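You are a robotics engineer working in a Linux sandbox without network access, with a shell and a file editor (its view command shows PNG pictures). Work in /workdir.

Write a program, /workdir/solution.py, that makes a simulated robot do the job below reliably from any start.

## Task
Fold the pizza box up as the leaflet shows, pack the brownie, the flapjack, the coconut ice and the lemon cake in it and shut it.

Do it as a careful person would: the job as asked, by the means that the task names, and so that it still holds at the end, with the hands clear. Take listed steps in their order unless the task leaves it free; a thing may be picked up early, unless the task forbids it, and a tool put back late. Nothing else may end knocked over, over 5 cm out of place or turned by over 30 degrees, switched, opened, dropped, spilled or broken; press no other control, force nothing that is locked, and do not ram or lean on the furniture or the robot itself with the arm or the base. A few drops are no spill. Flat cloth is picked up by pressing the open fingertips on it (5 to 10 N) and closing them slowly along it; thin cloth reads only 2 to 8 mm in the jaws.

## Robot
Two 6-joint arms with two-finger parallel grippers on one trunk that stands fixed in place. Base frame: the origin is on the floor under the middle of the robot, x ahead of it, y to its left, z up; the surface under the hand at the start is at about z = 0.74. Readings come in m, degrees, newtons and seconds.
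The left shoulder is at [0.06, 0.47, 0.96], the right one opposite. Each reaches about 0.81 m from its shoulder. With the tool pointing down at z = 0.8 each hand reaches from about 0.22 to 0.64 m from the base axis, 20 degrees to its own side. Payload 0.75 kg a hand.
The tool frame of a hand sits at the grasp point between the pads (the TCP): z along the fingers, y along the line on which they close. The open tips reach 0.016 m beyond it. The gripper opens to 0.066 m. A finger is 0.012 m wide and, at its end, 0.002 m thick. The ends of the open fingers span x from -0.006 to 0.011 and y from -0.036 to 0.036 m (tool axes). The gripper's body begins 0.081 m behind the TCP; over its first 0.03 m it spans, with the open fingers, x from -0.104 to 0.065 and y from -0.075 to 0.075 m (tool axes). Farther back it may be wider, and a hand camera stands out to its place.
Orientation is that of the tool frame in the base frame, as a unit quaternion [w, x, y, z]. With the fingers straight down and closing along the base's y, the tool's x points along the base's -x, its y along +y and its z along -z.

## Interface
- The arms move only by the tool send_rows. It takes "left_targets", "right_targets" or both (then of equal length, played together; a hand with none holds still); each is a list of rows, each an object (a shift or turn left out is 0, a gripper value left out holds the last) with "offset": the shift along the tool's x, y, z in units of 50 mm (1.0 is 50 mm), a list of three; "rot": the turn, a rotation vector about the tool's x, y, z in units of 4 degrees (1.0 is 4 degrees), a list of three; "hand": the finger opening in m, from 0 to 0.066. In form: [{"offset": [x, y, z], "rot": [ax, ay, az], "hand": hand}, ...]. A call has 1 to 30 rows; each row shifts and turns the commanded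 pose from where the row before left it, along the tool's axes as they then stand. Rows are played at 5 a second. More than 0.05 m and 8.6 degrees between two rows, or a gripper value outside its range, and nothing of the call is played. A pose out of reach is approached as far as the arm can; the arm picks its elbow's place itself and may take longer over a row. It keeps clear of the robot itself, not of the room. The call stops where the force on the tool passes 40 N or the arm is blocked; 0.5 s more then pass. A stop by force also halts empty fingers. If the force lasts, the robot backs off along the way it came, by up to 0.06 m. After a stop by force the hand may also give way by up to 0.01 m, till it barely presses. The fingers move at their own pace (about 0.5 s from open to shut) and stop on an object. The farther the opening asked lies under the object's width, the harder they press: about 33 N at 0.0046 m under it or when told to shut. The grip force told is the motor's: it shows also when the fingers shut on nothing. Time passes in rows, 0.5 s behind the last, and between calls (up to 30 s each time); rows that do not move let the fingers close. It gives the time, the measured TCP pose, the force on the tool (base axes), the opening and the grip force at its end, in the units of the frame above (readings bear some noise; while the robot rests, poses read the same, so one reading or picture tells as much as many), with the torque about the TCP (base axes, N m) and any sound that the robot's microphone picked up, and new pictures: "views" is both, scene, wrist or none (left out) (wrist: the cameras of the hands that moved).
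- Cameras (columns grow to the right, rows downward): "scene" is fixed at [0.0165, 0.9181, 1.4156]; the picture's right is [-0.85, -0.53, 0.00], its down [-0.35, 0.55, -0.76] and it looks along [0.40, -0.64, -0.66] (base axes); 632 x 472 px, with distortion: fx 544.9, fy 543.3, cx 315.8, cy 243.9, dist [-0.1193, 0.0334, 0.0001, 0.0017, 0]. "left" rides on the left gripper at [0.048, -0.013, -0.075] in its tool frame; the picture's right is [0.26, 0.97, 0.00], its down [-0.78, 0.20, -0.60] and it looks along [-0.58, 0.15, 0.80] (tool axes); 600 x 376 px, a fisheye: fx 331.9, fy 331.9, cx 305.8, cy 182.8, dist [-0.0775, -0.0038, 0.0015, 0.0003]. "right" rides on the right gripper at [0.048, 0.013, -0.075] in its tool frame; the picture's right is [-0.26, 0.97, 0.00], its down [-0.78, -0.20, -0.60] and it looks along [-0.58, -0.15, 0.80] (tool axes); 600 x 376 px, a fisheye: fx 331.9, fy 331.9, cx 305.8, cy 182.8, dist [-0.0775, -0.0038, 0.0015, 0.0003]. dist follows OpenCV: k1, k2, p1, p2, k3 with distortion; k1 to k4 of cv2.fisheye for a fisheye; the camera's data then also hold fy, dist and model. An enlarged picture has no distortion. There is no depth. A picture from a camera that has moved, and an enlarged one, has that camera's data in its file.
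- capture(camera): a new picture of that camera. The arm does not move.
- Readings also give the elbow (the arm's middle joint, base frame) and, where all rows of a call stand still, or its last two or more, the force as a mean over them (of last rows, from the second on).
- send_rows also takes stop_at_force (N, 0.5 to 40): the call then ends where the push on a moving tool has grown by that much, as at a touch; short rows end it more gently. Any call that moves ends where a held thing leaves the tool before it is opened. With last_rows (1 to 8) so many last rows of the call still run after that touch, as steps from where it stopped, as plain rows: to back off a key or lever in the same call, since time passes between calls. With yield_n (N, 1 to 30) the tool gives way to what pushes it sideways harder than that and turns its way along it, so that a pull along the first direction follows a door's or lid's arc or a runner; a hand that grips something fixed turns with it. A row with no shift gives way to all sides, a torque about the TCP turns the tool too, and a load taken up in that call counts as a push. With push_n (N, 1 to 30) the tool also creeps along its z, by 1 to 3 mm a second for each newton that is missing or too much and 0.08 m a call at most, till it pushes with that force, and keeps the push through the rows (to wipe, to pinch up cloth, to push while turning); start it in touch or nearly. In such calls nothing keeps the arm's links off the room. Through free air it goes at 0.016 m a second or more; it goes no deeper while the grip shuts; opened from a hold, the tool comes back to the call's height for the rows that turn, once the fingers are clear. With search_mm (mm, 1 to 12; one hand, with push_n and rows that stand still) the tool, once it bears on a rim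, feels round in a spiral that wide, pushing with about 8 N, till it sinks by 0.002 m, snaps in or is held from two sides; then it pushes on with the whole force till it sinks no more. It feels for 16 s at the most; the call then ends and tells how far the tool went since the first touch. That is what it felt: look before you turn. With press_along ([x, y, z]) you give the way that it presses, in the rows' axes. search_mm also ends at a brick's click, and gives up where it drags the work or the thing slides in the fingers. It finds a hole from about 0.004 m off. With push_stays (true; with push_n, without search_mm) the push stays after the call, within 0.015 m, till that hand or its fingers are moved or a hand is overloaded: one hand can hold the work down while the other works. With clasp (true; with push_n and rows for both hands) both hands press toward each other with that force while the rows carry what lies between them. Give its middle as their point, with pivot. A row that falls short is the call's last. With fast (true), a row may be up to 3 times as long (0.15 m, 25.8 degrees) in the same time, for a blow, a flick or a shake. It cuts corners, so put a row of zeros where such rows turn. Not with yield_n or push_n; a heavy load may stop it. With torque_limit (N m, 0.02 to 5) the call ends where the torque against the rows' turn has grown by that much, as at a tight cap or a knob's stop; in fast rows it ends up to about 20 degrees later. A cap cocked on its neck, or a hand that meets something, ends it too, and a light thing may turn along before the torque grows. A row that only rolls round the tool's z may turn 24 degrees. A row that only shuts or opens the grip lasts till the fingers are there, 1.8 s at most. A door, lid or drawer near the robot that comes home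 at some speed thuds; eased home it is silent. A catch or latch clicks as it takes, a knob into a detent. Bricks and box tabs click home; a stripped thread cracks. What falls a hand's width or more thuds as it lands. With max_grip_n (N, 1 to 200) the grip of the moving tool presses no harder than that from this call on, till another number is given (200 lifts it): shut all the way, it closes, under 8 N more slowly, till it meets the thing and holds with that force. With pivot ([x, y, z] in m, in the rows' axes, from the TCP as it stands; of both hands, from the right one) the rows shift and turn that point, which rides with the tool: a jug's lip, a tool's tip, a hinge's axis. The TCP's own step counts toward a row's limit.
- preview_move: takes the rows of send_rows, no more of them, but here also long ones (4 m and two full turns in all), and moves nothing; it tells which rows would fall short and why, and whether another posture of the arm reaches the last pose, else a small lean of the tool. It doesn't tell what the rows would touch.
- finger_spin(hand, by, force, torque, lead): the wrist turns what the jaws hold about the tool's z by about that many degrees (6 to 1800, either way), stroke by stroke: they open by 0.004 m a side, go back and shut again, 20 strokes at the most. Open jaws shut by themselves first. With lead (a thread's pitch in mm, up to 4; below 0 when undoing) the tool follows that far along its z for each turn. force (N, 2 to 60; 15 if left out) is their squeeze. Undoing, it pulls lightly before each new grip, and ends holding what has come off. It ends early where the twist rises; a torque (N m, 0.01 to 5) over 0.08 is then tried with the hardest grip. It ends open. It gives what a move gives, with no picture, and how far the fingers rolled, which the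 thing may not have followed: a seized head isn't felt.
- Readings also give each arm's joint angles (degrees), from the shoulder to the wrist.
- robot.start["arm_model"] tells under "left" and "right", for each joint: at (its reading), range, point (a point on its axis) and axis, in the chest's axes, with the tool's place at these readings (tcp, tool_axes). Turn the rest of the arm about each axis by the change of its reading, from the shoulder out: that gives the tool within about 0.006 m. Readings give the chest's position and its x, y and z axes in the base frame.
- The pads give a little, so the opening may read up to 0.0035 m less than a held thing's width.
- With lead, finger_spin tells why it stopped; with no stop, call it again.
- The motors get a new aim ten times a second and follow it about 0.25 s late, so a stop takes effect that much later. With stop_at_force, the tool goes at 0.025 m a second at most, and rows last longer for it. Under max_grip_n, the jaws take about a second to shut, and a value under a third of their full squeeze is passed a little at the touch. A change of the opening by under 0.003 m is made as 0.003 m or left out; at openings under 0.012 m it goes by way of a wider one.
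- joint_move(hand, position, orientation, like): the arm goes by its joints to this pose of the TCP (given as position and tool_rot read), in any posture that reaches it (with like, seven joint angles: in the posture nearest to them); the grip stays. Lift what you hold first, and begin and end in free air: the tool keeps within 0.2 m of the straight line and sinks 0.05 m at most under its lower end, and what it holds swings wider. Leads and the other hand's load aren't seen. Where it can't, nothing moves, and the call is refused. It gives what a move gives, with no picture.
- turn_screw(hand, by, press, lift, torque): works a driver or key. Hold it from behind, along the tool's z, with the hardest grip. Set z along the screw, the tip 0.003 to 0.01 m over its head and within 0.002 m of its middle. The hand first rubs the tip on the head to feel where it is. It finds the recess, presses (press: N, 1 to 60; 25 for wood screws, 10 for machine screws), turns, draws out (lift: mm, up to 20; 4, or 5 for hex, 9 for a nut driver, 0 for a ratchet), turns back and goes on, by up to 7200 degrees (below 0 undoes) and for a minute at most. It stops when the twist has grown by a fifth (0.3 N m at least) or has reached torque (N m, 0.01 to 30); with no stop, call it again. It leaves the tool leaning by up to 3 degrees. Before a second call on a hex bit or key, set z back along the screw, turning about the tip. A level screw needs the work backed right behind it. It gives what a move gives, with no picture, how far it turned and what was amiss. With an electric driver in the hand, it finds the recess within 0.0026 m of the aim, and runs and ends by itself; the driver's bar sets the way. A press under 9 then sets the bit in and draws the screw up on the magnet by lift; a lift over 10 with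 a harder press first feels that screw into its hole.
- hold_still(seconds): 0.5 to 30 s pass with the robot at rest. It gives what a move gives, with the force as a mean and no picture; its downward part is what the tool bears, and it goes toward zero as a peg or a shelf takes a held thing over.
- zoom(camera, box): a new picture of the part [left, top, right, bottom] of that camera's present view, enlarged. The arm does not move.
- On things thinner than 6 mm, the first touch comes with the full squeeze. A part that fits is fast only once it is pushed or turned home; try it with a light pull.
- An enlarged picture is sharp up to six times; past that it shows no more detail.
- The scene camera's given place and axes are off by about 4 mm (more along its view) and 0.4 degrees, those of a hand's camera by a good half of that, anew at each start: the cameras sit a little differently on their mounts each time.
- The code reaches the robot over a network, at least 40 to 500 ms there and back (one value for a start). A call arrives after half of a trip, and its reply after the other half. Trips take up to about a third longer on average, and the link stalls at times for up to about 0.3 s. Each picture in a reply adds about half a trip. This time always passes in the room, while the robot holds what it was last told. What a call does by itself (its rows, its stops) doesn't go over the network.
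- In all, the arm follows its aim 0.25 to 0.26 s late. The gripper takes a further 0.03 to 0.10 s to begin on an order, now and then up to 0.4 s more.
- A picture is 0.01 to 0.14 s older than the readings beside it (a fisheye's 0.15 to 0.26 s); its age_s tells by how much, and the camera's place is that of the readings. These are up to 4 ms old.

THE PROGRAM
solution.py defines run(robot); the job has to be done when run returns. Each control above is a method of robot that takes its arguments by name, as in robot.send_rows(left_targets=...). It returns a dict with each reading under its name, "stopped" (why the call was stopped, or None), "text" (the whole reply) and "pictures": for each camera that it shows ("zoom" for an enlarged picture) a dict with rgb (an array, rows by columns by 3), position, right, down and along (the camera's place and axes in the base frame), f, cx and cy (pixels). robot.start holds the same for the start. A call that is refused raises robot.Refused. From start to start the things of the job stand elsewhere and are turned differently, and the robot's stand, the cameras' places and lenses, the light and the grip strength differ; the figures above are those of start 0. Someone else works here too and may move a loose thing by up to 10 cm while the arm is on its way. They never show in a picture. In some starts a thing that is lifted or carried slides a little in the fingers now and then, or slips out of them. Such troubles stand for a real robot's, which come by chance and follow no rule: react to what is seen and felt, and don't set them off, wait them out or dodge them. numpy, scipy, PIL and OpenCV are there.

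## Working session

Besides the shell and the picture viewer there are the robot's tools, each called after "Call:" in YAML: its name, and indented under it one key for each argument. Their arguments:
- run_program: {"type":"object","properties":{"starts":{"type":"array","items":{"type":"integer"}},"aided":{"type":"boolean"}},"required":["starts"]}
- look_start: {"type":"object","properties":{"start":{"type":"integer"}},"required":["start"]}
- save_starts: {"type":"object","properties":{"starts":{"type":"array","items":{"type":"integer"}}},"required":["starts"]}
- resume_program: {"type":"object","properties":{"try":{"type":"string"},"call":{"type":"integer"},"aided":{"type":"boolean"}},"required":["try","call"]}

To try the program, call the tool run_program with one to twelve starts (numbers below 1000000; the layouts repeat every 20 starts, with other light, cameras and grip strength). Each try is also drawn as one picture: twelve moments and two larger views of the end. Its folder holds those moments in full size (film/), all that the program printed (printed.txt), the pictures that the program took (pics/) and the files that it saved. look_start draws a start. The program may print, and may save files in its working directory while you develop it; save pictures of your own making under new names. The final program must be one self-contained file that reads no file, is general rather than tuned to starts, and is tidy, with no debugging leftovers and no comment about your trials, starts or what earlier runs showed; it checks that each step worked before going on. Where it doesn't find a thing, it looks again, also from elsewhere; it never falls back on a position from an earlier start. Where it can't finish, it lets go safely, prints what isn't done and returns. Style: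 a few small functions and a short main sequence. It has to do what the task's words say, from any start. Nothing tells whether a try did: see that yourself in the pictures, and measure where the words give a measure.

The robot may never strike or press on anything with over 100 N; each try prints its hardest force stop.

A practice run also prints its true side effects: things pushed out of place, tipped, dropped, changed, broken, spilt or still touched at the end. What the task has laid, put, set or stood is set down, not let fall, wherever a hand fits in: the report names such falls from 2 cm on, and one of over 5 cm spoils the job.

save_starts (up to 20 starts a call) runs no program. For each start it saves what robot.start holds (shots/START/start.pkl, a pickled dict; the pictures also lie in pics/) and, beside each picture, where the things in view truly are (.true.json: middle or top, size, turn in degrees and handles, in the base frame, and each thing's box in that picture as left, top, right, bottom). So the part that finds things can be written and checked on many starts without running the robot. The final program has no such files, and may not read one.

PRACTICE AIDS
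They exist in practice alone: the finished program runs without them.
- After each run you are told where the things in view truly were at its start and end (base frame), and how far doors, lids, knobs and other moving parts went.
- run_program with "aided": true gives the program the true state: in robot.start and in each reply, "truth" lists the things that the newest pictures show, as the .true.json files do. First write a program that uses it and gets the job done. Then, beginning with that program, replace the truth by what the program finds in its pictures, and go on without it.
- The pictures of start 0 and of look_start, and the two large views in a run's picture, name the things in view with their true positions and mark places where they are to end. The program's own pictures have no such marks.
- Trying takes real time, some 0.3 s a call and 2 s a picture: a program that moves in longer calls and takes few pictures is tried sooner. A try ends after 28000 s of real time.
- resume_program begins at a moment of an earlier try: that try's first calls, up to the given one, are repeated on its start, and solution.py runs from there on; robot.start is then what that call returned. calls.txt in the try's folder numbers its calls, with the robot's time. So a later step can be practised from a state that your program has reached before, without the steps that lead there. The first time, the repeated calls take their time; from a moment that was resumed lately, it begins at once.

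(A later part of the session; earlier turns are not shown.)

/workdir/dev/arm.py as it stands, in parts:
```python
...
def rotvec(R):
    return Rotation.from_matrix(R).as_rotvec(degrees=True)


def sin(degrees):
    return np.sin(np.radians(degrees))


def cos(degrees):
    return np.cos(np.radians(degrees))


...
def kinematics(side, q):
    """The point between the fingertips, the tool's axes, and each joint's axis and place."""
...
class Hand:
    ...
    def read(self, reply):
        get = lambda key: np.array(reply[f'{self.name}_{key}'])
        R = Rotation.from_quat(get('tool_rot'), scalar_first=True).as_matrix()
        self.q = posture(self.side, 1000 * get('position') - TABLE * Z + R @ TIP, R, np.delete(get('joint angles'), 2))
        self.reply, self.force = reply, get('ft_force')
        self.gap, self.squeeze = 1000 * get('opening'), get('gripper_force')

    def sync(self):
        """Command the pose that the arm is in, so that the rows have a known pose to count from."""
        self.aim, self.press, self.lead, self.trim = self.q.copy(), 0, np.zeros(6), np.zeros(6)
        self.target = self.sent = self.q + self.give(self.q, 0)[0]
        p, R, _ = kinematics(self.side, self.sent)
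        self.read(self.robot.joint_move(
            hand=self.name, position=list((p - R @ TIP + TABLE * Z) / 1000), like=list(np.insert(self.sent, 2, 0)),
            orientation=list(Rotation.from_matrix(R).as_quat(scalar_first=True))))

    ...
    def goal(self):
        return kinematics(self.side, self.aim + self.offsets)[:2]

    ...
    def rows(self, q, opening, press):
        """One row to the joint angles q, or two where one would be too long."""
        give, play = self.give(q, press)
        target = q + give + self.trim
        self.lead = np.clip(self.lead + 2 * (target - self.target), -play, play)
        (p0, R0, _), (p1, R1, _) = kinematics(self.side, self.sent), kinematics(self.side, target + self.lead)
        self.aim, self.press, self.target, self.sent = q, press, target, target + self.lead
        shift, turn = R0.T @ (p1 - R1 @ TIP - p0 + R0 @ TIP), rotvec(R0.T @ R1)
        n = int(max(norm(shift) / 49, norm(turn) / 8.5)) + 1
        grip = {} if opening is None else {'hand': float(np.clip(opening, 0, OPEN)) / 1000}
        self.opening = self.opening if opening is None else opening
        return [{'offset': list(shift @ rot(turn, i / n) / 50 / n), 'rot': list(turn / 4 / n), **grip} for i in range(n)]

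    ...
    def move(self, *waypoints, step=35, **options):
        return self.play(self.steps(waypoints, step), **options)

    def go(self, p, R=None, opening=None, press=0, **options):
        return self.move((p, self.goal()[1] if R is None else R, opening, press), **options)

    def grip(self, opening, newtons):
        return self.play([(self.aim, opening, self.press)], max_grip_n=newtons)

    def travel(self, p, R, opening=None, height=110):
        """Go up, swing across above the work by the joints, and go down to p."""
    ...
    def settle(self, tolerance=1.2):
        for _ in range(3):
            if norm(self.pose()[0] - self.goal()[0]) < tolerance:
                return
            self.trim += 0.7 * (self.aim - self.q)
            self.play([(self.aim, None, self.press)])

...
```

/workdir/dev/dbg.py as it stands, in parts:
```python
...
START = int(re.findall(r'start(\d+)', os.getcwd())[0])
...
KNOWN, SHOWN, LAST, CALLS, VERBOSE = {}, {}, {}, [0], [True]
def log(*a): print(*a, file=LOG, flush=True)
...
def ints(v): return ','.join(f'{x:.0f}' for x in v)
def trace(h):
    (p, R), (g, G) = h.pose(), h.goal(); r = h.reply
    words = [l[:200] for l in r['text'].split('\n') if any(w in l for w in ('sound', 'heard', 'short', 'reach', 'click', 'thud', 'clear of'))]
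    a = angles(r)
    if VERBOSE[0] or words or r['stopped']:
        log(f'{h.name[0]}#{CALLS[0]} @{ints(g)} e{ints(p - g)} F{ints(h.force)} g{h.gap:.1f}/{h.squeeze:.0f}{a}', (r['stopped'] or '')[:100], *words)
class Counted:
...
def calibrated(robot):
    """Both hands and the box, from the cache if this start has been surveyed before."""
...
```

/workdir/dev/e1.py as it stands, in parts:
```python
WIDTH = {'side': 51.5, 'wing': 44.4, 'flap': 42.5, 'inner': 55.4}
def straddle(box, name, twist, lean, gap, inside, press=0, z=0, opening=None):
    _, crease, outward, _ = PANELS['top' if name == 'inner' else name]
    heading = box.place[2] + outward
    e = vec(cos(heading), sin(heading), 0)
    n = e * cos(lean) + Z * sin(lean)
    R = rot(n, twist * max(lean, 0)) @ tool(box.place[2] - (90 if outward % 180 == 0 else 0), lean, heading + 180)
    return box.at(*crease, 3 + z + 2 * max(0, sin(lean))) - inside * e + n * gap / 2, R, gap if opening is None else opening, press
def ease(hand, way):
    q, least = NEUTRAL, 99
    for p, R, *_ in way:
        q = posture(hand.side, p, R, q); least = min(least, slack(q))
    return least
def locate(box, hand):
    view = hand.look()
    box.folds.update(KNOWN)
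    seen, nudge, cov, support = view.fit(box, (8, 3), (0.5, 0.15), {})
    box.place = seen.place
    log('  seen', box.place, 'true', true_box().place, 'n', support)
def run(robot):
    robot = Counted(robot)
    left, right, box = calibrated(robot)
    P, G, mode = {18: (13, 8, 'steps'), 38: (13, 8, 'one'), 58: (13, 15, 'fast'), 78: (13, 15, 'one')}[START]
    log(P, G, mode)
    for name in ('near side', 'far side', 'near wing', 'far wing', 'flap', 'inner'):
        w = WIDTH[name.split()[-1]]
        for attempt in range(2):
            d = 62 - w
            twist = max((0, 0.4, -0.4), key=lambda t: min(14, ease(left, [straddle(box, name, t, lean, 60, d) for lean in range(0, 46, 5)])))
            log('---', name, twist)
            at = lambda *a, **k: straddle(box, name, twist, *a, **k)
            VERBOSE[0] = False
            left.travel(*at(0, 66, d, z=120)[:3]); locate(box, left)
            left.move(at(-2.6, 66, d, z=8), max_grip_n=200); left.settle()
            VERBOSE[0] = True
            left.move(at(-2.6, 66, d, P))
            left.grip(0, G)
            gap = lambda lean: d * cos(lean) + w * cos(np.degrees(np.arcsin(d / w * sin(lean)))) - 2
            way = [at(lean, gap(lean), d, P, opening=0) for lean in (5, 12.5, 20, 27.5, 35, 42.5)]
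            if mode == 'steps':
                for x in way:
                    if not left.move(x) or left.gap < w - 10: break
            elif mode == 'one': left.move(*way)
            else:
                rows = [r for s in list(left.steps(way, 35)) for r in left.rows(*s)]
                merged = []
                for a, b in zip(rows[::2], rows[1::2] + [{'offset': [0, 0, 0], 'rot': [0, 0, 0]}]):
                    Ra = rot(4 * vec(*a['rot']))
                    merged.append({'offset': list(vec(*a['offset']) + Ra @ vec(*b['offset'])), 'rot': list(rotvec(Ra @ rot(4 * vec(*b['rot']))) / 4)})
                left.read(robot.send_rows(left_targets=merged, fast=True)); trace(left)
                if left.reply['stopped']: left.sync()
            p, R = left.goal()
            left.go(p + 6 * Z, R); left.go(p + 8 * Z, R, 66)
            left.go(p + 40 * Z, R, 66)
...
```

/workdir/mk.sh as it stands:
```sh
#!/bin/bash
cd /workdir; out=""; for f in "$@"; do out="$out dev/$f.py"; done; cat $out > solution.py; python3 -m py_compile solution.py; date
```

Call:
run_program:
  starts: [18,38,58,78]
  aided: true

```text
start 18: the program ran to its end; ended at 257 s after 187 calls; force stops 0; side effects: none; picture: runs/020_start18/film.png
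truly, at the start (base frame, m): pizza box middle [0.392, 0.191, 0.741], turned 3.0 degrees; brownie middle [0.499, -0.299, 0.759], turned -117.0 degrees; pizza box inside top [0.392, 0.192, 0.743], turned 3.0 degrees; flapjack middle [0.537, -0.222, 0.759], turned -115.0 degrees; coconut ice middle [0.409, -0.255, 0.759], turned -113.0 degrees; lemon cake middle [0.448, -0.178, 0.759], turned -116.0 degrees; pizza box left front ear middle [0.285, 0.068, 0.741], turned to -0.0 degrees (shut 90.0, open 0.0); square cake slab middle [0.473, -0.238, 0.744], turned -116.0 degrees; pizza box front wall middle [0.397, 0.074, 0.741], turned to -0.0 degrees (shut 90.0, open 0.0); pizza box wall top middle [0.398, 0.045, 0.741], turned to -0.0 degrees (shut 90.0, open 0.0); pizza box left side middle [0.28, 0.186, 0.741], turned to 0.0 degrees (shut 90.0, open 0.0); pizza box inner wall middle [0.399, 0.016, 0.741], turned to 0.0 degrees (shut 90.0, open 0.0); pizza box right front ear middle [0.509, 0.078, 0.741], turned to -0.0 degrees (shut 90.0, open 0.0); pizza box left back ear middle [0.275, 0.302, 0.741], turned to 0.0 degrees (shut 90.0, open 0.0); pizza box right side middle [0.504, 0.196, 0.741], turned to 0.0 degrees (shut 90.0, open 0.0); pizza box back wall middle [0.386, 0.308, 0.741], turned to -0.0 degrees (shut 90.0, open 0.0)
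truly, at the end (base frame, m): pizza box middle [0.426, 0.221, 0.741], turned -7.0 degrees; brownie middle [0.499, -0.299, 0.759], turned -117.0 degrees; pizza box inside top [0.426, 0.223, 0.743], turned -7.0 degrees; flapjack middle [0.537, -0.222, 0.759], turned -115.0 degrees; coconut ice middle [0.409, -0.255, 0.759], turned -113.0 degrees; lemon cake middle [0.448, -0.178, 0.759], turned -116.0 degrees; pizza box inner wall middle [0.405, 0.048, 0.749], turned to 15.5 degrees (shut 90.0, open 0.0); pizza box wall top middle [0.409, 0.076, 0.742], turned to -0.5 degrees (shut 90.0, open 0.0); pizza box front wall middle [0.412, 0.104, 0.742], turned to 0.6 degrees (shut 90.0, open 0.0); pizza box right front ear middle [0.523, 0.091, 0.742], turned to 0.1 degrees (shut 90.0, open 0.0); pizza box left front ear middle [0.303, 0.117, 0.752], turned to -0.0 degrees (shut 90.0, open 0.0); pizza box right side middle [0.537, 0.208, 0.742], turned to 0.1 degrees (shut 90.0, open 0.0); pizza box left side middle [0.317, 0.234, 0.752], turned to 23.8 degrees (shut 90.0, open 0.0); pizza box back wall middle [0.44, 0.337, 0.741], turned to -0.0 degrees (shut 90.0, open 0.0); pizza box right back ear middle [0.551, 0.324, 0.742], turned to 0.2 degrees (shut 90.0, open 0.0); pizza box left back ear middle [0.33, 0.35, 0.752], turned to 0.0 degrees (shut 90.0, open 0.0)
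truly, parts that move: pizza box left front ear turns from 90 (shut) to 0 (open) degrees: -0 at the start, -0 to -0 on the way, -0 at the end; pizza box front wall turns from 90 (shut) to 0 (open) degrees: -0 at the start, -0.1 to 0.6 on the way, 0.6 at the end; pizza box wall top turns from 90 (shut) to 0 (open) degrees: -0 at the start, -1.2 to 13.2 on the way, -0.5 at the end; pizza box left side turns from 90 (shut) to 0 (open) degrees: 0 at the start, 0 to 54.6 on the way, 23.8 at the end; pizza box inner wall turns from 90 (shut) to 0 (open) degrees: 0 at the start, 0 to 41.1 on the way, 15.5 at the end; pizza box right front ear turns from 90 (shut) to 0 (open) degrees: -0 at the start, -0 to 0.1 on the way, 0.1 at the end; pizza box left back ear turns from 90 (shut) to 0 (open) degrees: 0 at the start, 0 to 0.1 on the way, 0 at the end; pizza box right side turns from 90 (shut) to 0 (open) degrees: 0 at the start, 0 to 8.9 on the way, 0.1 at the end

start 38: the program ran to its end; ended at 229 s after 148 calls; force stops 0; side effects: none; picture: runs/020_start38/film.png
truly, at the start (base frame, m): pizza box middle [0.392, 0.191, 0.741], turned 3.0 degrees; brownie middle [0.499, -0.299, 0.759], turned -117.0 degrees; pizza box inside top [0.392, 0.192, 0.743], turned 3.0 degrees; flapjack middle [0.537, -0.222, 0.759], turned -115.0 degrees; coconut ice middle [0.409, -0.255, 0.759], turned -113.0 degrees; lemon cake middle [0.448, -0.178, 0.759], turned -116.0 degrees; pizza box front wall middle [0.397, 0.074, 0.741], turned to -0.0 degrees (shut 90.0, open 0.0); pizza box left front ear middle [0.285, 0.068, 0.741], turned to -0.0 degrees (shut 90.0, open 0.0); pizza box wall top middle [0.398, 0.045, 0.741], turned to -0.0 degrees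 (shut 90.0, open 0.0); pizza box inner wall middle [0.399, 0.016, 0.741], turned to 0.0 degrees (shut 90.0, open 0.0); pizza box left side middle [0.28, 0.186, 0.741], turned to 0.0 degrees (shut 90.0, open 0.0); pizza box right front ear middle [0.509, 0.078, 0.741], turned to -0.0 degrees (shut 90.0, open 0.0); pizza box right side middle [0.504, 0.196, 0.741], turned to 0.0 degrees (shut 90.0, open 0.0); pizza box back wall middle [0.386, 0.308, 0.741], turned to -0.0 degrees (shut 90.0, open 0.0); pizza box left back ear middle [0.275, 0.302, 0.741], turned to 0.0 degrees (shut 90.0, open 0.0); square cake slab middle [0.473, -0.238, 0.744], turned -116.0 degrees
truly, at the end (base frame, m): pizza box middle [0.407, 0.195, 0.742], turned -2.0 degrees; brownie middle [0.499, -0.299, 0.759], turned -117.0 degrees; pizza box inside top [0.407, 0.197, 0.743], turned -2.0 degrees; flapjack middle [0.537, -0.222, 0.759], turned -115.0 degrees; coconut ice middle [0.409, -0.255, 0.759], turned -113.0 degrees; lemon cake middle [0.448, -0.178, 0.759], turned -116.0 degrees; pizza box wall top middle [0.401, 0.049, 0.742], turned to 0.5 degrees (shut 90.0, open 0.0); pizza box inner wall middle [0.4, 0.02, 0.742], turned to -0.4 degrees (shut 90.0, open 0.0); pizza box front wall middle [0.402, 0.078, 0.742], turned to -0.0 degrees (shut 90.0, open 0.0); pizza box right front ear middle [0.514, 0.073, 0.742], turned to 0.2 degrees (shut 90.0, open 0.0); pizza box left front ear middle [0.292, 0.082, 0.75], turned to 0.0 degrees (shut 90.0, open 0.0); pizza box right side middle [0.519, 0.19, 0.742], turned to 0.1 degrees (shut 90.0, open 0.0); pizza box left side middle [0.296, 0.199, 0.75], turned to 19.3 degrees (shut 90.0, open 0.0); pizza box back wall middle [0.412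, 0.312, 0.741], turned to 0.0 degrees (shut 90.0, open 0.0); square cake slab middle [0.473, -0.238, 0.744], turned -116.0 degrees; pizza box right back ear middle [0.524, 0.307, 0.742], turned to 0.2 degrees (shut 90.0, open 0.0)
truly, parts that move: pizza box front wall turns from 90 (shut) to 0 (open) degrees: -0 at the start, -0.1 to 0.1 on the way, -0 at the end; pizza box left front ear turns from 90 (shut) to 0 (open) degrees: -0 at the start, -0 to -0 on the way, 0 at the end; pizza box wall top turns from 90 (shut) to 0 (open) degrees: -0 at the start, -0 to 0.5 on the way, 0.5 at the end; pizza box inner wall turns from 90 (shut) to 0 (open) degrees: 0 at the start, -0.4 to 0 on the way, -0.4 at the end; pizza box left side turns from 90 (shut) to 0 (open) degrees: 0 at the start, 0 to 48.3 on the way, 19.3 at the end; pizza box right front ear turns from 90 (shut) to 0 (open) degrees: -0 at the start, -0 to 0.2 on the way, 0.2 at the end; pizza box right side turns from 90 (shut) to 0 (open) degrees: 0 at the start, 0 to 0.3 on the way, 0.1 at the end; pizza box back wall turns from 90 (shut) to 0 (open) degrees: -0 at the start, -0.1 to 0.1 on the way, 0 at the end

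start 58: the program crashed; ended at 169 s after 110 calls; force stops 1, the hardest at 40 N; side effects: none; picture: runs/020_start58/film.png
truly, at the start (base frame, m): pizza box middle [0.392, 0.191, 0.741], turned 3.0 degrees; brownie middle [0.499, -0.299, 0.759], turned -117.0 degrees; pizza box inside top [0.392, 0.192, 0.743], turned 3.0 degrees; flapjack middle [0.537, -0.222, 0.759], turned -115.0 degrees; coconut ice middle [0.409, -0.255, 0.759], turned -113.0 degrees; lemon cake middle [0.448, -0.178, 0.759], turned -116.0 degrees; pizza box front wall middle [0.397, 0.074, 0.741], turned to -0.0 degrees (shut 90.0, open 0.0); pizza box left front ear middle [0.285, 0.068, 0.741], turned to -0.0 degrees (shut 90.0, open 0.0); pizza box wall top middle [0.398, 0.045, 0.741], turned to -0.0 degrees (shut 90.0, open 0.0); pizza box inner wall middle [0.399, 0.016, 0.741], turned to 0.0 degrees (shut 90.0, open 0.0); square cake slab middle [0.473, -0.238, 0.744], turned -116.0 degrees; pizza box left side middle [0.28, 0.186, 0.741], turned to 0.0 degrees (shut 90.0, open 0.0); pizza box right front ear middle [0.509, 0.078, 0.741], turned to -0.0 degrees (shut 90.0, open 0.0); pizza box right side middle [0.504, 0.196, 0.741], turned to 0.0 degrees (shut 90.0, open 0.0); pizza box back wall middle [0.386, 0.308, 0.741], turned to -0.0 degrees (shut 90.0, open 0.0); pizza box left back ear middle [0.275, 0.302, 0.741], turned to 0.0 degrees (shut 90.0, open 0.0)
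truly, at the end (base frame, m): pizza box middle [0.42, 0.178, 0.742], turned 7.0 degrees; brownie middle [0.499, -0.299, 0.759], turned -117.0 degrees; pizza box inside top [0.419, 0.179, 0.743], turned 7.0 degrees; flapjack middle [0.537, -0.222, 0.759], turned -115.0 degrees; coconut ice middle [0.409, -0.255, 0.759], turned -113.0 degrees; lemon cake middle [0.448, -0.178, 0.759], turned -116.0 degrees; pizza box wall top middle [0.437, 0.032, 0.742], turned to -0.0 degrees (shut 90.0, open 0.0); pizza box inner wall middle [0.44, 0.004, 0.742], turned to -0.0 degrees (shut 90.0, open 0.0); pizza box front wall middle [0.433, 0.061, 0.742], turned to 0.0 degrees (shut 90.0, open 0.0); pizza box left front ear middle [0.324, 0.048, 0.75], turned to -0.0 degrees (shut 90.0, open 0.0); pizza box right front ear middle [0.545, 0.074, 0.742], turned to 0.2 degrees (shut 90.0, open 0.0); pizza box left side middle [0.31, 0.165, 0.75], turned to 19.9 degrees (shut 90.0, open 0.0); pizza box right side middle [0.531, 0.191, 0.742], turned to 0.1 degrees (shut 90.0, open 0.0); square cake slab middle [0.473, -0.238, 0.744], turned -116.0 degrees; pizza box back wall middle [0.406, 0.294, 0.742], turned to -0.0 degrees (shut 90.0, open 0.0); pizza box left back ear middle [0.296, 0.281, 0.75], turned to 0.1 degrees (shut 90.0, open 0.0)
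truly, parts that move: pizza box front wall turns from 90 (shut) to 0 (open) degrees: -0 at the start, -0 to 0.4 on the way, 0 at the end; pizza box left front ear turns from 90 (shut) to 0 (open) degrees: -0 at the start, -0 to -0 on the way, -0 at the end; pizza box wall top turns from 90 (shut) to 0 (open) degrees: -0 at the start, -0.1 to -0 on the way, -0 at the end; pizza box inner wall turns from 90 (shut) to 0 (open) degrees: 0 at the start, 0 to 0 on the way, -0 at the end; pizza box left side turns from 90 (shut) to 0 (open) degrees: 0 at the start, 0 to 44.7 on the way, 19.9 at the end; pizza box right front ear turns from 90 (shut) to 0 (open) degrees: -0 at the start, -0 to 0.2 on the way, 0.2 at the end; pizza box right side turns from 90 (shut) to 0 (open) degrees: 0 at the start, 0 to 0.2 on the way, 0.1 at the end; pizza box back wall turns from 90 (shut) to 0 (open) degrees: -0 at the start, -0.2 to 0.3 on the way, -0 at the end
Traceback (most recent call last):
  File "solution.py", line 580, in run
    left.move(at(-2.6, 66, d, z=8), max_grip_n=200); left.settle()
    ~~~~~~~~~^^^^^^^^^^^^^^^^^^^^^^^^^^^^^^^^^^^^^^
  File "solution.py", line 188, in move
    return self.play(self.steps(waypoints, step), **options)
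           ~~~~~~~~~^^^^^^^^^^^^^^^^^^^^^^^^^^^^^^^^^^^^^^^^
  File "solution.py", line 503, in play
    ok = _play(self, steps, **o); trace(self); return ok
  File "solution.py", line 179, in play
    rows = [row for step in list(steps) for row in self.rows(*step)]
                            ~~~~^^^^^^^
  File "solution.py", line 169, in steps
    raise Trouble(f'the {self.name} arm cannot reach far enough')
<run_path>.Trouble: the left arm cannot reach far enough

start 78: the program ran to its end; ended at 223 s after 145 calls; force stops 0; side effects: none; picture: runs/020_start78/film.png
truly, at the start (base frame, m): pizza box middle [0.392, 0.191, 0.741], turned 3.0 degrees; brownie middle [0.499, -0.299, 0.759], turned -117.0 degrees; pizza box inside top [0.392, 0.192, 0.743], turned 3.0 degrees; flapjack middle [0.537, -0.222, 0.759], turned -115.0 degrees; coconut ice middle [0.409, -0.255, 0.759], turned -113.0 degrees; lemon cake middle [0.448, -0.178, 0.759], turned -116.0 degrees; square cake slab middle [0.473, -0.238, 0.744], turned -116.0 degrees; pizza box left front ear middle [0.285, 0.068, 0.741], turned to -0.0 degrees (shut 90.0, open 0.0); pizza box wall top middle [0.398, 0.045, 0.741], turned to -0.0 degrees (shut 90.0, open 0.0); pizza box inner wall middle [0.399, 0.016, 0.741], turned to 0.0 degrees (shut 90.0, open 0.0); pizza box front wall middle [0.397, 0.074, 0.741], turned to -0.0 degrees (shut 90.0, open 0.0); pizza box left side middle [0.28, 0.186, 0.741], turned to 0.0 degrees (shut 90.0, open 0.0); pizza box right front ear middle [0.509, 0.078, 0.741], turned to -0.0 degrees (shut 90.0, open 0.0); pizza box left back ear middle [0.275, 0.302, 0.741], turned to 0.0 degrees (shut 90.0, open 0.0); pizza box right side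 middle [0.504, 0.196, 0.741], turned to 0.0 degrees (shut 90.0, open 0.0); pizza box back wall middle [0.386, 0.308, 0.741], turned to -0.0 degrees (shut 90.0, open 0.0)
truly, at the end (base frame, m): pizza box middle [0.405, 0.209, 0.742], turned -2.0 degrees; brownie middle [0.499, -0.299, 0.759], turned -117.0 degrees; pizza box inside top [0.405, 0.21, 0.743], turned -2.0 degrees; flapjack middle [0.537, -0.222, 0.759], turned -115.0 degrees; coconut ice middle [0.409, -0.255, 0.759], turned -113.0 degrees; lemon cake middle [0.448, -0.178, 0.759], turned -116.0 degrees; pizza box inner wall middle [0.398, 0.034, 0.744], turned to 6.1 degrees (shut 90.0, open 0.0); pizza box wall top middle [0.399, 0.063, 0.742], turned to -0.4 degrees (shut 90.0, open 0.0); pizza box front wall middle [0.4, 0.091, 0.742], turned to -0.1 degrees (shut 90.0, open 0.0); pizza box right front ear middle [0.512, 0.087, 0.742], turned to 0.3 degrees (shut 90.0, open 0.0); pizza box left front ear middle [0.289, 0.096, 0.749], turned to -0.1 degrees (shut 90.0, open 0.0); pizza box right side middle [0.517, 0.204, 0.742], turned to 0.1 degrees (shut 90.0, open 0.0); pizza box left side middle [0.294, 0.213, 0.749], turned to 17.9 degrees (shut 90.0, open 0.0); pizza box back wall middle [0.409, 0.326, 0.741], turned to 0.0 degrees (shut 90.0, open 0.0); square cake slab middle [0.473, -0.238, 0.744], turned -116.0 degrees; pizza box right back ear middle [0.521, 0.321, 0.742], turned to 0.2 degrees (shut 90.0, open 0.0)
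truly, parts that move: pizza box left front ear turns from 90 (shut) to 0 (open) degrees: -0 at the start, -0.1 to -0 on the way, -0.1 at the end; pizza box wall top turns from 90 (shut) to 0 (open) degrees: -0 at the start, -0.4 to 0.6 on the way, -0.4 at the end; pizza box inner wall turns from 90 (shut) to 0 (open) degrees: 0 at the start, -0.3 to 6.1 on the way, 6.1 at the end; pizza box front wall turns from 90 (shut) to 0 (open) degrees: -0 at the start, -0.1 to 0.3 on the way, -0.1 at the end; pizza box left side turns from 90 (shut) to 0 (open) degrees: 0 at the start, 0 to 45.5 on the way, 17.9 at the end; pizza box right front ear turns from 90 (shut) to 0 (open) degrees: -0 at the start, -0 to 0.4 on the way, 0.3 at the end; pizza box left back ear turns from 90 (shut) to 0 (open) degrees: 0 at the start, 0 to 0.1 on the way, 0.1 at the end; pizza box right side turns from 90 (shut) to 0 (open) degrees: 0 at the start, 0 to 1 on the way, 0.1 at the end
```

```bash
cd /workdir; cat > lg.sh <<'EOF'
#!/bin/bash
# lg.sh [start] : log of the newest run (env N,F,W,G=grep pattern,R=run)
n=${R:-$(ls /workdir/runs | tail -1 | cut -c1-3)}
for d in /workdir/runs/${n}_start${1:-*}; do echo "== $d"; sed 's/stopped (\(left\|right\) hand): the held thing left.*/SLIP/' $d/log.txt | grep -E "${G:-.}" | cut -c1-${W:-170} | tail -n +${F:-1} | head -${N:-80}; done
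EOF
W=110 N=100 G='---|F[-0-9]*,[-0-9]*,[0-9][0-9]|SLIP' ./lg.sh 18
```

```text
== /workdir/runs/020_start18grep: unrecognized option '---|F[-0-9]*,[-0-9]*,[0-9][0-9]|SLIP'
Usage: grep [OPTION]... PATTERNS [FILE]...
Try 'grep --help' for more information.
```

```bash
cd /workdir && sed -i 's/grep -E "/grep -E -e "/' lg.sh; W=110 N=100 G='^--|F[-0-9]*,[-0-9]*,[0-9][0-9]|SLIP' ./lg.sh 18
```

```text
== /workdir/runs/020_start18
--- near side 0
l#12 @284,186,2 e-2,-0,1 F-3,3,25 g65.5/0 
l#13 @284,186,2 e1,-0,2 F-2,3,23 g58.4/7 
l#14 @287,186,6 e-2,-0,1 F-7,3,21 g58.4/6 NS=9 
l#15 @288,186,10 e-1,0,0 F-6,2,18 g57.7/7 NS=16 [392,190,2] 
--- near side 0
l#28 @279,193,2 e1,1,1 F-1,1,17 g65.5/0 
l#29 @279,193,2 e2,2,2 F0,0,17 g61.6/7 [385,195,1] 
l#30 @282,193,6 e-1,1,1 F-6,4,17 g61.2/8 NS=12 [386,195,1] 
l#31 @283,193,10 e1,2,0 F-6,2,15 g60.5/5 NS=20 [387,194,1] 
l#32 @284,193,14 e2,2,1 F-7,2,18 g59.8/8 NS=29 [388,193,0] 
l#33 @286,193,17 e2,3,0 F-7,2,18 g58.8/6 NS=38 
l#34 @288,193,21 e2,2,-0 F-6,0,20 g57.0/7 NS=46 
l#35 @291,193,24 e2,2,-1 F-7,-1,22 g55.6/6 NS=55 
--- far side 0
l#47 @503,193,2 e-2,5,1 F-4,3,16 g65.8/0 
l#48 @503,193,2 e-1,5,1 F-2,2,16 g62.3/7 [394,193,0] 
--- far side 0
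l#59 @506,193,2 e1,2,1 F-2,-1,20 g65.5/0 [396,191,1] 
l#60 @506,193,2 e1,2,1 F-1,0,19 g59.2/8 [398,191,1] 
l#62 @502,193,10 e-4,2,-1 F-2,-1,12 g40.9/1 FS=0 [398,190,2] 
--- near wing 0
l#70 @295,433,2 e-3,1,0 F-5,4,23 g65.1/0 
l#71 @295,433,2 e-0,1,0 F1,2,17 g57.4/8 
l#72 @298,433,6 e-3,1,0 F-7,3,18 g57.0/6 nw=11 
--- near wing 0
l#82 @290,432,2 e-3,-0,0 F-4,3,24 g65.1/0 
l#83 @290,432,2 e-1,-1,0 F0,1,16 g57.7/8 [397,189,3] 
l#84 @293,432,6 e-3,-1,0 F-7,2,20 g57.0/8 nw=13 
l#85 @294,432,10 e-3,-1,-0 F-7,0,17 g56.3/7 nw=23 
l#86 @295,432,14 e-3,-0,-1 F-7,-0,14 g54.9/7 nw=33 
l#87 @297,432,17 e-4,-0,-1 F-6,-1,16 g51.8/7 nw=42 
--- far wing 0.4
l#99 @486,440,2 e-1,1,0 F-3,-1,19 g65.1/0 
l#100 @486,440,2 e0,2,0 F3,-2,17 g60.9/7 [400,189,2] 
l#102 @482,440,10 e-7,2,-2 F-1,0,10 g39.2/0 fw=0 [401,189,2] 
--- far wing 0.4
l#114 @493,440,2 e-3,-0,0 F-3,2,19 g64.8/0 
l#115 @493,440,2 e-2,0,0 F4,0,17 g61.2/7 
--- flap 0
l#129 @400,523,2 e-5,1,-0 F-3,-0,20 g66.1/0 
l#130 @400,523,2 e-5,-1,-0 F-1,-1,19 g59.8/7 [406,192,1] 
l#131 @400,520,6 e-5,2,-0 F-1,2,10 g59.5/6 fl=10 
--- flap 0
l#144 @400,524,2 e-1,1,-0 F-2,1,17 g65.8/0 
l#145 @400,524,2 e-1,-2,-0 F-1,-2,19 g59.8/7 
--- inner 0
l#159 @411,27,2 e-1,1,2 F-4,5,18 g65.1/0 
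l#160 @411,27,2 e-1,-1,2 F0,-1,17 g59.5/7 [407,194,1] 
--- inner 0
l#177 @407,40,2 e-0,2,2 F-3,4,18 g64.8/0 
l#178 @407,40,2 e-1,-1,2 F1,-1,14 g57.4/7 [416,206,-3] 
```

```bash
cd /workdir && W=110 N=45 ./lg.sh 18 | grep -v seen; W=110 N=60 G='^--|/[0-9][0-9]? .*|SLIP' ./lg.sh 78 | grep -v 'g6[56]' 
```

```text
== /workdir/runs/020_start18
13 8 steps
--- near side 0
l#12 @284,186,2 e-2,-0,1 F-3,3,25 g65.5/0 
l#13 @284,186,2 e1,-0,2 F-2,3,23 g58.4/7 
l#14 @287,186,6 e-2,-0,1 F-7,3,21 g58.4/6 NS=9 
l#15 @288,186,10 e-1,0,0 F-6,2,18 g57.7/7 NS=16 [392,190,2] 
l#16 @289,186,14 e4,2,-2 F1,-2,5 g42.3/0 NS=3 [391,191,2] 
l#17 @291,186,17 e5,6,-6 F-2,-2,7 g30.1/0 [388,194,2] 
l#18 @291,186,23 e0,-3,0 F-0,0,-2 g11.5/0 [386,195,1] 
l#19 @291,186,25 e2,-4,0 F0,-0,-1 g65.5/0 
l#20 @291,186,57 e2,-3,0 F1,-1,-2 g65.5/0 
--- near side 0
l#28 @279,193,2 e1,1,1 F-1,1,17 g65.5/0 
l#29 @279,193,2 e2,2,2 F0,0,17 g61.6/7 [385,195,1] 
l#30 @282,193,6 e-1,1,1 F-6,4,17 g61.2/8 NS=12 [386,195,1] 
l#31 @283,193,10 e1,2,0 F-6,2,15 g60.5/5 NS=20 [387,194,1] 
l#32 @284,193,14 e2,2,1 F-7,2,18 g59.8/8 NS=29 [388,193,0] 
l#33 @286,193,17 e2,3,0 F-7,2,18 g58.8/6 NS=38 
l#34 @288,193,21 e2,2,-0 F-6,0,20 g57.0/7 NS=46 
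l#35 @291,193,24 e2,2,-1 F-7,-1,22 g55.6/6 NS=55 
l#37 @296,190,31 e-0,0,0 F-1,1,0 g29.4/0 NS=24 [392,193,0] 
l#38 @291,193,32 e-0,1,-1 F2,-1,-1 g66.1/0 
l#39 @291,193,64 e-0,1,-2 F3,-2,-1 g66.1/0 
--- far side 0
l#47 @503,193,2 e-2,5,1 F-4,3,16 g65.8/0 
l#48 @503,193,2 e-1,5,1 F-2,2,16 g62.3/7 [394,193,0] 
l#49 @500,193,6 e-0,5,1 F4,-1,6 g60.9/8 FS=9 [392,192,1] 
l#50 @499,193,10 e-7,3,-1 F1,-0,6 g38.8/0 FS=0 [393,192,1] 
l#51 @499,193,16 e2,-1,6 F1,-0,-2 g11.9/0 [395,191,1] 
l#52 @499,193,18 e1,-1,5 F0,0,-2 g66.1/0 
l#53 @499,193,50 e0,-2,5 F1,0,-1 g66.1/0 
--- far side 0
l#59 @506,193,2 e1,2,1 F-2,-1,20 g65.5/0 [396,191,1] 
l#60 @506,193,2 e1,2,1 F-1,0,19 g59.2/8 [398,191,1] 
l#61 @503,193,6 e3,2,1 F6,-2,8 g58.8/6 FS=9 [397,191,2] 
l#62 @502,193,10 e-4,2,-1 F-2,-1,12 g40.9/1 FS=0 [398,190,2] 
l#63 @502,193,16 e1,-1,0 F-1,0,-2 g27.3/0 [400,189,2] 
l#64 @502,193,18 e3,-1,1 F0,-0,-1 g66.1/0 
l#65 @502,193,50 e2,-2,2 F1,-1,-0 g66.1/0 
--- near wing 0
== /workdir/runs/020_start78
--- near side 0
l#13 @284,185,2 e1,-1,1 F-1,2,24 g60.5/13 [391,191,3] 
l#14 @296,186,24 e8,5,-8 F-1,-4,11 g31.3/0 NS=4 [391,193,1] 
l#15 @296,186,30 e5,-3,-1 F2,-1,-2 g5.0/0 [391,194,1] 
--- near side 0
l#26 @282,191,2 e-0,2,1 F-3,2,15 g59.8/13 [388,193,1] 
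l#27 @295,191,24 e3,5,-3 F-5,-0,16 g47.1/15 NS=46 [403,193,-1] 
l#28 @295,191,30 e5,-1,4 F0,-0,-2 g17.4/0 NS=18 [405,192,-1] 
--- far side 0
l#39 @516,189,2 e-0,2,1 F-3,1,20 g60.1/14 [408,192,-1] 
l#40 @504,189,24 e-13,9,-12 F0,-1,1 g1.2/0 [402,194,0] 
l#41 @504,189,30 e-4,0,2 F0,1,-1 g0.0/26 
--- far side 0
l#51 @512,193,2 e4,2,2 F-0,-1,17 g50.2/12 [403,194,0] 
l#52 @500,193,24 e-10,7,-16 F2,0,-0 g0.0/26 [394,196,0] 
l#53 @500,193,30 e3,-1,2 F-1,1,-2 g0.0/26 
--- near wing 0
l#64 @297,442,2 e0,-1,0 F-2,1,18 g58.6/16 [393,196,1] 
l#65 @310,442,23 e1,-0,-6 F-2,-0,1 g33.5/0 nw=15 [396,196,0] 
l#66 @310,442,29 e1,-1,2 F0,-1,-0 g9.0/0 
--- far wing 0.4
l#77 @495,440,2 e2,2,1 F5,-0,12 g38.4/14 fw=3 [392,194,0] 
l#78 @482,440,23 e-15,5,-16 F1,0,1 g0.0/22 fw=0 [390,193,2] 
l#79 @482,440,29 e1,1,1 F-1,0,-2 g0.0/21 
--- far wing 0.4
l#90 @479,442,2 e1,-0,0 F0,1,18 g59.8/16 [391,194,2] 
l#91 @466,442,23 e-11,-0,-12 F0,-0,1 g0.0/26 [393,194,2] 
l#92 @466,442,29 e3,-4,1 F-1,1,-2 g0.0/26 
--- flap 0
l#102 @384,524,2 e-5,1,-0 F-2,0,21 g58.9/15 [393,196,2] 
l#103 @384,511,22 e-16,-6,-13 F-2,2,1 g10.9/0 [395,189,3] 
l#104 @384,511,28 e-3,1,-1 F-0,0,-2 g0.0/26 
--- flap 0
l#115 @376,519,2 e-2,-1,-0 F-2,-0,19 g60.5/12 [395,190,3] 
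l#116 @377,506,22 e-8,-9,-10 F-1,1,6 g24.8/0 [394,186,4] 
```

```bash
cd /workdir && python3 - <<'EOF'
s=open('dev/arm.py').read()
s=s.replace("""        target = q + give + self.trim
        self.lead = np.clip(self.lead + 2 * (target - self.target), -play, play)
        (p0, R0, _), (p1, R1, _) = kinematics(self.side, self.sent), kinematics(self.side, target + self.lead)
        self.aim, self.press, self.target, self.sent = q, press, target, target + self.lead
""","""        self.lead = np.clip(self.lead + 3 * (q - self.aim), -play, play)
        p0, R0, _ = kinematics(self.side, self.sent)
        self.aim, self.press, self.sent = q, press, q + give + self.trim + self.lead
        p1, R1, _ = kinematics(self.side, self.sent)
""").replace("self.target = self.sent = self.q","self.sent = self.q")
open('dev/arm.py','w').write(s)
s=open('dev/dbg.py').read()
s=s.replace("F{ints(h.force)} g","F{ints(h.force)} M{ints(100 * np.array(r[h.name + \"_moment\"])[:2])} a{ints(10 * rotvec(R @ G.T)[:2])} g")
open('dev/dbg.py','w').write(s)
s=open('dev/e1.py').read()
i=s.index('def run(')
s=s[:i].replace("3 + z + 2 * max(0, sin(lean))","z + max(3 + 2 * max(0, sin(lean)), -gap * sin(lean))")+'''def run(robot):
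    robot = Counted(robot)
    left, right, box = calibrated(robot)
    P, G, L0 = {18: (17, 8, -5), 38: (17, 14, -5), 78: (17, 8, -7.5)}[START]
    log(P, G, L0)
    for name in ('near side', 'far side', 'near wing', 'far wing', 'flap', 'inner'):
        w = WIDTH[name.split()[-1]]
        for attempt in range(1):
            d = 63 - w
            twist = max((0, 0.4, -0.4), key=lambda t: min(14, ease(left, [straddle(box, name, t, lean, 60, d) for lean in range(0, 46, 5)])))
            log('---', name, twist)
            at = lambda *a, **k: straddle(box, name, twist, *a, **k)
            VERBOSE[0] = False
            left.travel(*at(0, 66, d, z=120)[:3]); locate(box, left)
            left.move(at(L0, 66, d, z=8), max_grip_n=200); left.settle()
            VERBOSE[0] = True
            left.move(at(L0, 66, d, P))
            left.grip(0, G)
            gap = lambda lean: d * cos(lean) + w * cos(np.degrees(np.arcsin(d / w * sin(lean)))) - 3
            way = [at(lean, gap(lean), d, P, opening=0) for lean in (0, 6, 12, 18, 25)]
            for x in way:
                if not left.move(x) or left.gap < w - 5: break
            VERBOSE[0] = False
            p, R = left.goal()
            left.go(p + 6 * Z, R); left.go(p + 8 * Z, R, 66)
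            left.go(p + 40 * Z, R, 66)
'''
open('dev/e1.py','w').write(s)
EOF
./mk.sh arm see cal dbg e1
```

```text
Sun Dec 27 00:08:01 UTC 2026
```

Call:
run_program:
  starts: [18,38,78]
  aided: true

```text
start 18: the program ran to its end; ended at 109 s after 76 calls; force stops 1, the hardest at 43 N; side effects: none; picture: runs/021_start18/film.png
truly, at the start (base frame, m): pizza box middle [0.392, 0.191, 0.741], turned 3.0 degrees; brownie middle [0.499, -0.299, 0.759], turned -117.0 degrees; pizza box inside top [0.392, 0.192, 0.743], turned 3.0 degrees; flapjack middle [0.537, -0.222, 0.759], turned -115.0 degrees; coconut ice middle [0.409, -0.255, 0.759], turned -113.0 degrees; lemon cake middle [0.448, -0.178, 0.759], turned -116.0 degrees; pizza box left front ear middle [0.285, 0.068, 0.741], turned to -0.0 degrees (shut 90.0, open 0.0); square cake slab middle [0.473, -0.238, 0.744], turned -116.0 degrees; pizza box front wall middle [0.397, 0.074, 0.741], turned to -0.0 degrees (shut 90.0, open 0.0); pizza box wall top middle [0.398, 0.045, 0.741], turned to -0.0 degrees (shut 90.0, open 0.0); pizza box left side middle [0.28, 0.186, 0.741], turned to 0.0 degrees (shut 90.0, open 0.0); pizza box inner wall middle [0.399, 0.016, 0.741], turned to 0.0 degrees (shut 90.0, open 0.0); pizza box right front ear middle [0.509, 0.078, 0.741], turned to -0.0 degrees (shut 90.0, open 0.0); pizza box left back ear middle [0.275, 0.302, 0.741], turned to 0.0 degrees (shut 90.0, open 0.0); pizza box right side middle [0.504, 0.196, 0.741], turned to 0.0 degrees (shut 90.0, open 0.0); pizza box back wall middle [0.386, 0.308, 0.741], turned to -0.0 degrees (shut 90.0, open 0.0)
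truly, at the end (base frame, m): pizza box middle [0.383, 0.197, 0.742], turned 5.0 degrees; brownie middle [0.499, -0.299, 0.759], turned -117.0 degrees; pizza box inside top [0.383, 0.198, 0.743], turned 5.0 degrees; flapjack middle [0.537, -0.222, 0.759], turned -115.0 degrees; coconut ice middle [0.409, -0.255, 0.759], turned -113.0 degrees; lemon cake middle [0.448, -0.178, 0.759], turned -116.0 degrees; pizza box inner wall middle [0.399, 0.023, 0.742], turned to 1.4 degrees (shut 90.0, open 0.0); pizza box wall top middle [0.396, 0.051, 0.742], turned to 0.5 degrees (shut 90.0, open 0.0); pizza box front wall middle [0.394, 0.08, 0.742], turned to -0.0 degrees (shut 90.0, open 0.0); pizza box right front ear middle [0.505, 0.089, 0.742], turned to 0.0 degrees (shut 90.0, open 0.0); pizza box left front ear middle [0.282, 0.07, 0.742], turned to 0.5 degrees (shut 90.0, open 0.0); pizza box right side middle [0.495, 0.206, 0.742], turned to 1.2 degrees (shut 90.0, open 0.0); pizza box left side middle [0.272, 0.187, 0.742], turned to 0.0 degrees (shut 90.0, open 0.0); square cake slab middle [0.473, -0.238, 0.744], turned -116.0 degrees; pizza box back wall middle [0.373, 0.313, 0.741], turned to 0.0 degrees (shut 90.0, open 0.0); pizza box right back ear middle [0.485, 0.323, 0.742], turned to 0.1 degrees (shut 90.0, open 0.0)
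truly, parts that move: pizza box left front ear turns from 90 (shut) to 0 (open) degrees: -0 at the start, -0 to 0.6 on the way, 0.5 at the end; pizza box front wall turns from 90 (shut) to 0 (open) degrees: -0 at the start, -0.1 to 0.2 on the way, -0 at the end; pizza box wall top turns from 90 (shut) to 0 (open) degrees: -0 at the start, -0.1 to 0.5 on the way, 0.5 at the end; pizza box left side turns from 90 (shut) to 0 (open) degrees: 0 at the start, 0 to 0 on the way, 0 at the end; pizza box inner wall turns from 90 (shut) to 0 (open) degrees: 0 at the start, 0 to 3 on the way, 1.4 at the end; pizza box right front ear turns from 90 (shut) to 0 (open) degrees: -0 at the start, -0 to -0 on the way, 0 at the end; pizza box left back ear turns from 90 (shut) to 0 (open) degrees: 0 at the start, 0 to 0.5 on the way, 0.4 at the end; pizza box right side turns from 90 (shut) to 0 (open) degrees: 0 at the start, 0 to 3.6 on the way, 1.2 at the end

start 38: the program crashed; ended at 97 s after 76 calls; force stops 1, the hardest at 40 N; side effects: none; picture: runs/021_start38/film.png
truly, at the start (base frame, m): pizza box middle [0.392, 0.191, 0.741], turned 3.0 degrees; brownie middle [0.499, -0.299, 0.759], turned -117.0 degrees; pizza box inside top [0.392, 0.192, 0.743], turned 3.0 degrees; flapjack middle [0.537, -0.222, 0.759], turned -115.0 degrees; coconut ice middle [0.409, -0.255, 0.759], turned -113.0 degrees; lemon cake middle [0.448, -0.178, 0.759], turned -116.0 degrees; pizza box front wall middle [0.397, 0.074, 0.741], turned to -0.0 degrees (shut 90.0, open 0.0); pizza box left front ear middle [0.285, 0.068, 0.741], turned to -0.0 degrees (shut 90.0, open 0.0); pizza box wall top middle [0.398, 0.045, 0.741], turned to -0.0 degrees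 (shut 90.0, open 0.0); pizza box inner wall middle [0.399, 0.016, 0.741], turned to 0.0 degrees (shut 90.0, open 0.0); pizza box left side middle [0.28, 0.186, 0.741], turned to 0.0 degrees (shut 90.0, open 0.0); pizza box right front ear middle [0.509, 0.078, 0.741], turned to -0.0 degrees (shut 90.0, open 0.0); pizza box right side middle [0.504, 0.196, 0.741], turned to 0.0 degrees (shut 90.0, open 0.0); pizza box back wall middle [0.386, 0.308, 0.741], turned to -0.0 degrees (shut 90.0, open 0.0); pizza box left back ear middle [0.275, 0.302, 0.741], turned to 0.0 degrees (shut 90.0, open 0.0); square cake slab middle [0.473, -0.238, 0.744], turned -116.0 degrees
truly, at the end (base frame, m): pizza box middle [0.39, 0.167, 0.742], turned 4.0 degrees; brownie middle [0.499, -0.299, 0.759], turned -117.0 degrees; pizza box inside top [0.39, 0.168, 0.743], turned 4.0 degrees; flapjack middle [0.537, -0.222, 0.759], turned -115.0 degrees; coconut ice middle [0.409, -0.255, 0.759], turned -113.0 degrees; lemon cake middle [0.448, -0.178, 0.759], turned -116.0 degrees; pizza box wall top middle [0.4, 0.021, 0.741], turned to 0.0 degrees (shut 90.0, open 0.0); pizza box inner wall middle [0.401, -0.008, 0.741], turned to 0.0 degrees (shut 90.0, open 0.0); pizza box front wall middle [0.398, 0.05, 0.742], turned to -0.0 degrees (shut 90.0, open 0.0); pizza box left front ear middle [0.286, 0.042, 0.742], turned to 0.2 degrees (shut 90.0, open 0.0); pizza box right front ear middle [0.51, 0.057, 0.742], turned to 0.0 degrees (shut 90.0, open 0.0); pizza box left side middle [0.278, 0.159, 0.742], turned to 0.1 degrees (shut 90.0, open 0.0); pizza box right side middle [0.502, 0.174, 0.742], turned to 1.1 degrees (shut 90.0, open 0.0); square cake slab middle [0.473, -0.238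, 0.744], turned -116.0 degrees; pizza box back wall middle [0.383, 0.284, 0.741], turned to 0.0 degrees (shut 90.0, open 0.0); pizza box left back ear middle [0.271, 0.276, 0.742], turned to 0.2 degrees (shut 90.0, open 0.0)
truly, parts that move: pizza box front wall turns from 90 (shut) to 0 (open) degrees: -0 at the start, -0 to 0.3 on the way, -0 at the end; pizza box left front ear turns from 90 (shut) to 0 (open) degrees: -0 at the start, -0 to 0.2 on the way, 0.2 at the end; pizza box wall top turns from 90 (shut) to 0 (open) degrees: -0 at the start, -0 to -0 on the way, 0 at the end; pizza box inner wall turns from 90 (shut) to 0 (open) degrees: 0 at the start, 0 to 0 on the way, 0 at the end; pizza box left side turns from 90 (shut) to 0 (open) degrees: 0 at the start, 0 to 0.1 on the way, 0.1 at the end; pizza box right front ear turns from 90 (shut) to 0 (open) degrees: -0 at the start, -0 to -0 on the way, 0 at the end; pizza box right side turns from 90 (shut) to 0 (open) degrees: 0 at the start, 0 to 3.7 on the way, 1.1 at the end; pizza box back wall turns from 90 (shut) to 0 (open) degrees: -0 at the start, -0.1 to -0 on the way, 0 at the end
Traceback (most recent call last):
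  File "solution.py", line 580, in run
    left.move(at(L0, 66, d, z=8), max_grip_n=200); left.settle()
    ~~~~~~~~~^^^^^^^^^^^^^^^^^^^^^^^^^^^^^^^^^^^^
  File "solution.py", line 188, in move
    return self.play(self.steps(waypoints, step), **options)
           ~~~~~~~~~^^^^^^^^^^^^^^^^^^^^^^^^^^^^^^^^^^^^^^^^
  File "solution.py", line 503, in play
    ok = _play(self, steps, **o); trace(self); return ok
  File "solution.py", line 179, in play
    rows = [row for step in list(steps) for row in self.rows(*step)]
                            ~~~~^^^^^^^
  File "solution.py", line 169, in steps
    raise Trouble(f'the {self.name} arm cannot reach far enough')
<run_path>.Trouble: the left arm cannot reach far enough

start 78: the program ran to its end; ended at 109 s after 75 calls; force stops 1, the hardest at 42 N; side effects: none; picture: runs/021_start78/film.png
truly, at the start (base frame, m): pizza box middle [0.392, 0.191, 0.741], turned 3.0 degrees; brownie middle [0.499, -0.299, 0.759], turned -117.0 degrees; pizza box inside top [0.392, 0.192, 0.743], turned 3.0 degrees; flapjack middle [0.537, -0.222, 0.759], turned -115.0 degrees; coconut ice middle [0.409, -0.255, 0.759], turned -113.0 degrees; lemon cake middle [0.448, -0.178, 0.759], turned -116.0 degrees; square cake slab middle [0.473, -0.238, 0.744], turned -116.0 degrees; pizza box left front ear middle [0.285, 0.068, 0.741], turned to -0.0 degrees (shut 90.0, open 0.0); pizza box wall top middle [0.398, 0.045, 0.741], turned to -0.0 degrees (shut 90.0, open 0.0); pizza box inner wall middle [0.399, 0.016, 0.741], turned to 0.0 degrees (shut 90.0, open 0.0); pizza box front wall middle [0.397, 0.074, 0.741], turned to -0.0 degrees (shut 90.0, open 0.0); pizza box left side middle [0.28, 0.186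, 0.741], turned to 0.0 degrees (shut 90.0, open 0.0); pizza box right front ear middle [0.509, 0.078, 0.741], turned to -0.0 degrees (shut 90.0, open 0.0); pizza box left back ear middle [0.275, 0.302, 0.741], turned to 0.0 degrees (shut 90.0, open 0.0); pizza box right side middle [0.504, 0.196, 0.741], turned to 0.0 degrees (shut 90.0, open 0.0); pizza box back wall middle [0.386, 0.308, 0.741], turned to -0.0 degrees (shut 90.0, open 0.0)
truly, at the end (base frame, m): pizza box middle [0.375, 0.197, 0.742], turned 4.0 degrees; brownie middle [0.499, -0.299, 0.759], turned -117.0 degrees; pizza box inside top [0.375, 0.199, 0.743], turned 4.0 degrees; flapjack middle [0.537, -0.222, 0.759], turned -115.0 degrees; coconut ice middle [0.409, -0.255, 0.759], turned -113.0 degrees; lemon cake middle [0.448, -0.178, 0.759], turned -116.0 degrees; pizza box inner wall middle [0.388, 0.023, 0.742], turned to 0.1 degrees (shut 90.0, open 0.0); pizza box wall top middle [0.386, 0.051, 0.742], turned to -0.1 degrees (shut 90.0, open 0.0); pizza box front wall middle [0.384, 0.08, 0.742], turned to -0.0 degrees (shut 90.0, open 0.0); pizza box right front ear middle [0.496, 0.088, 0.742], turned to 0.3 degrees (shut 90.0, open 0.0); pizza box left front ear middle [0.272, 0.072, 0.742], turned to 0.2 degrees (shut 90.0, open 0.0); pizza box right side middle [0.487, 0.206, 0.742], turned to 0.1 degrees (shut 90.0, open 0.0); pizza box left side middle [0.263, 0.189, 0.742], turned to 0.0 degrees (shut 90.0, open 0.0); square cake slab middle [0.473, -0.238, 0.744], turned -116.0 degrees; pizza box back wall middle [0.366, 0.314, 0.742], turned to 0.0 degrees (shut 90.0, open 0.0); pizza box right back ear middle [0.478, 0.322, 0.742], turned to 0.3 degrees (shut 90.0, open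 0.0)
truly, parts that move: pizza box left front ear turns from 90 (shut) to 0 (open) degrees: -0 at the start, -0 to 0.2 on the way, 0.2 at the end; pizza box wall top turns from 90 (shut) to 0 (open) degrees: -0 at the start, -0.1 to -0 on the way, -0.1 at the end; pizza box inner wall turns from 90 (shut) to 0 (open) degrees: 0 at the start, 0 to 0.3 on the way, 0.1 at the end; pizza box front wall turns from 90 (shut) to 0 (open) degrees: -0 at the start, -0.1 to 0.1 on the way, -0 at the end; pizza box left side turns from 90 (shut) to 0 (open) degrees: 0 at the start, 0 to 0 on the way, 0 at the end; pizza box right front ear turns from 90 (shut) to 0 (open) degrees: -0 at the start, -0 to 0.3 on the way, 0.3 at the end; pizza box left back ear turns from 90 (shut) to 0 (open) degrees: 0 at the start, 0 to 0.6 on the way, 0.6 at the end; pizza box right side turns from 90 (shut) to 0 (open) degrees: 0 at the start, 0 to 0.1 on the way, 0.1 at the end
```

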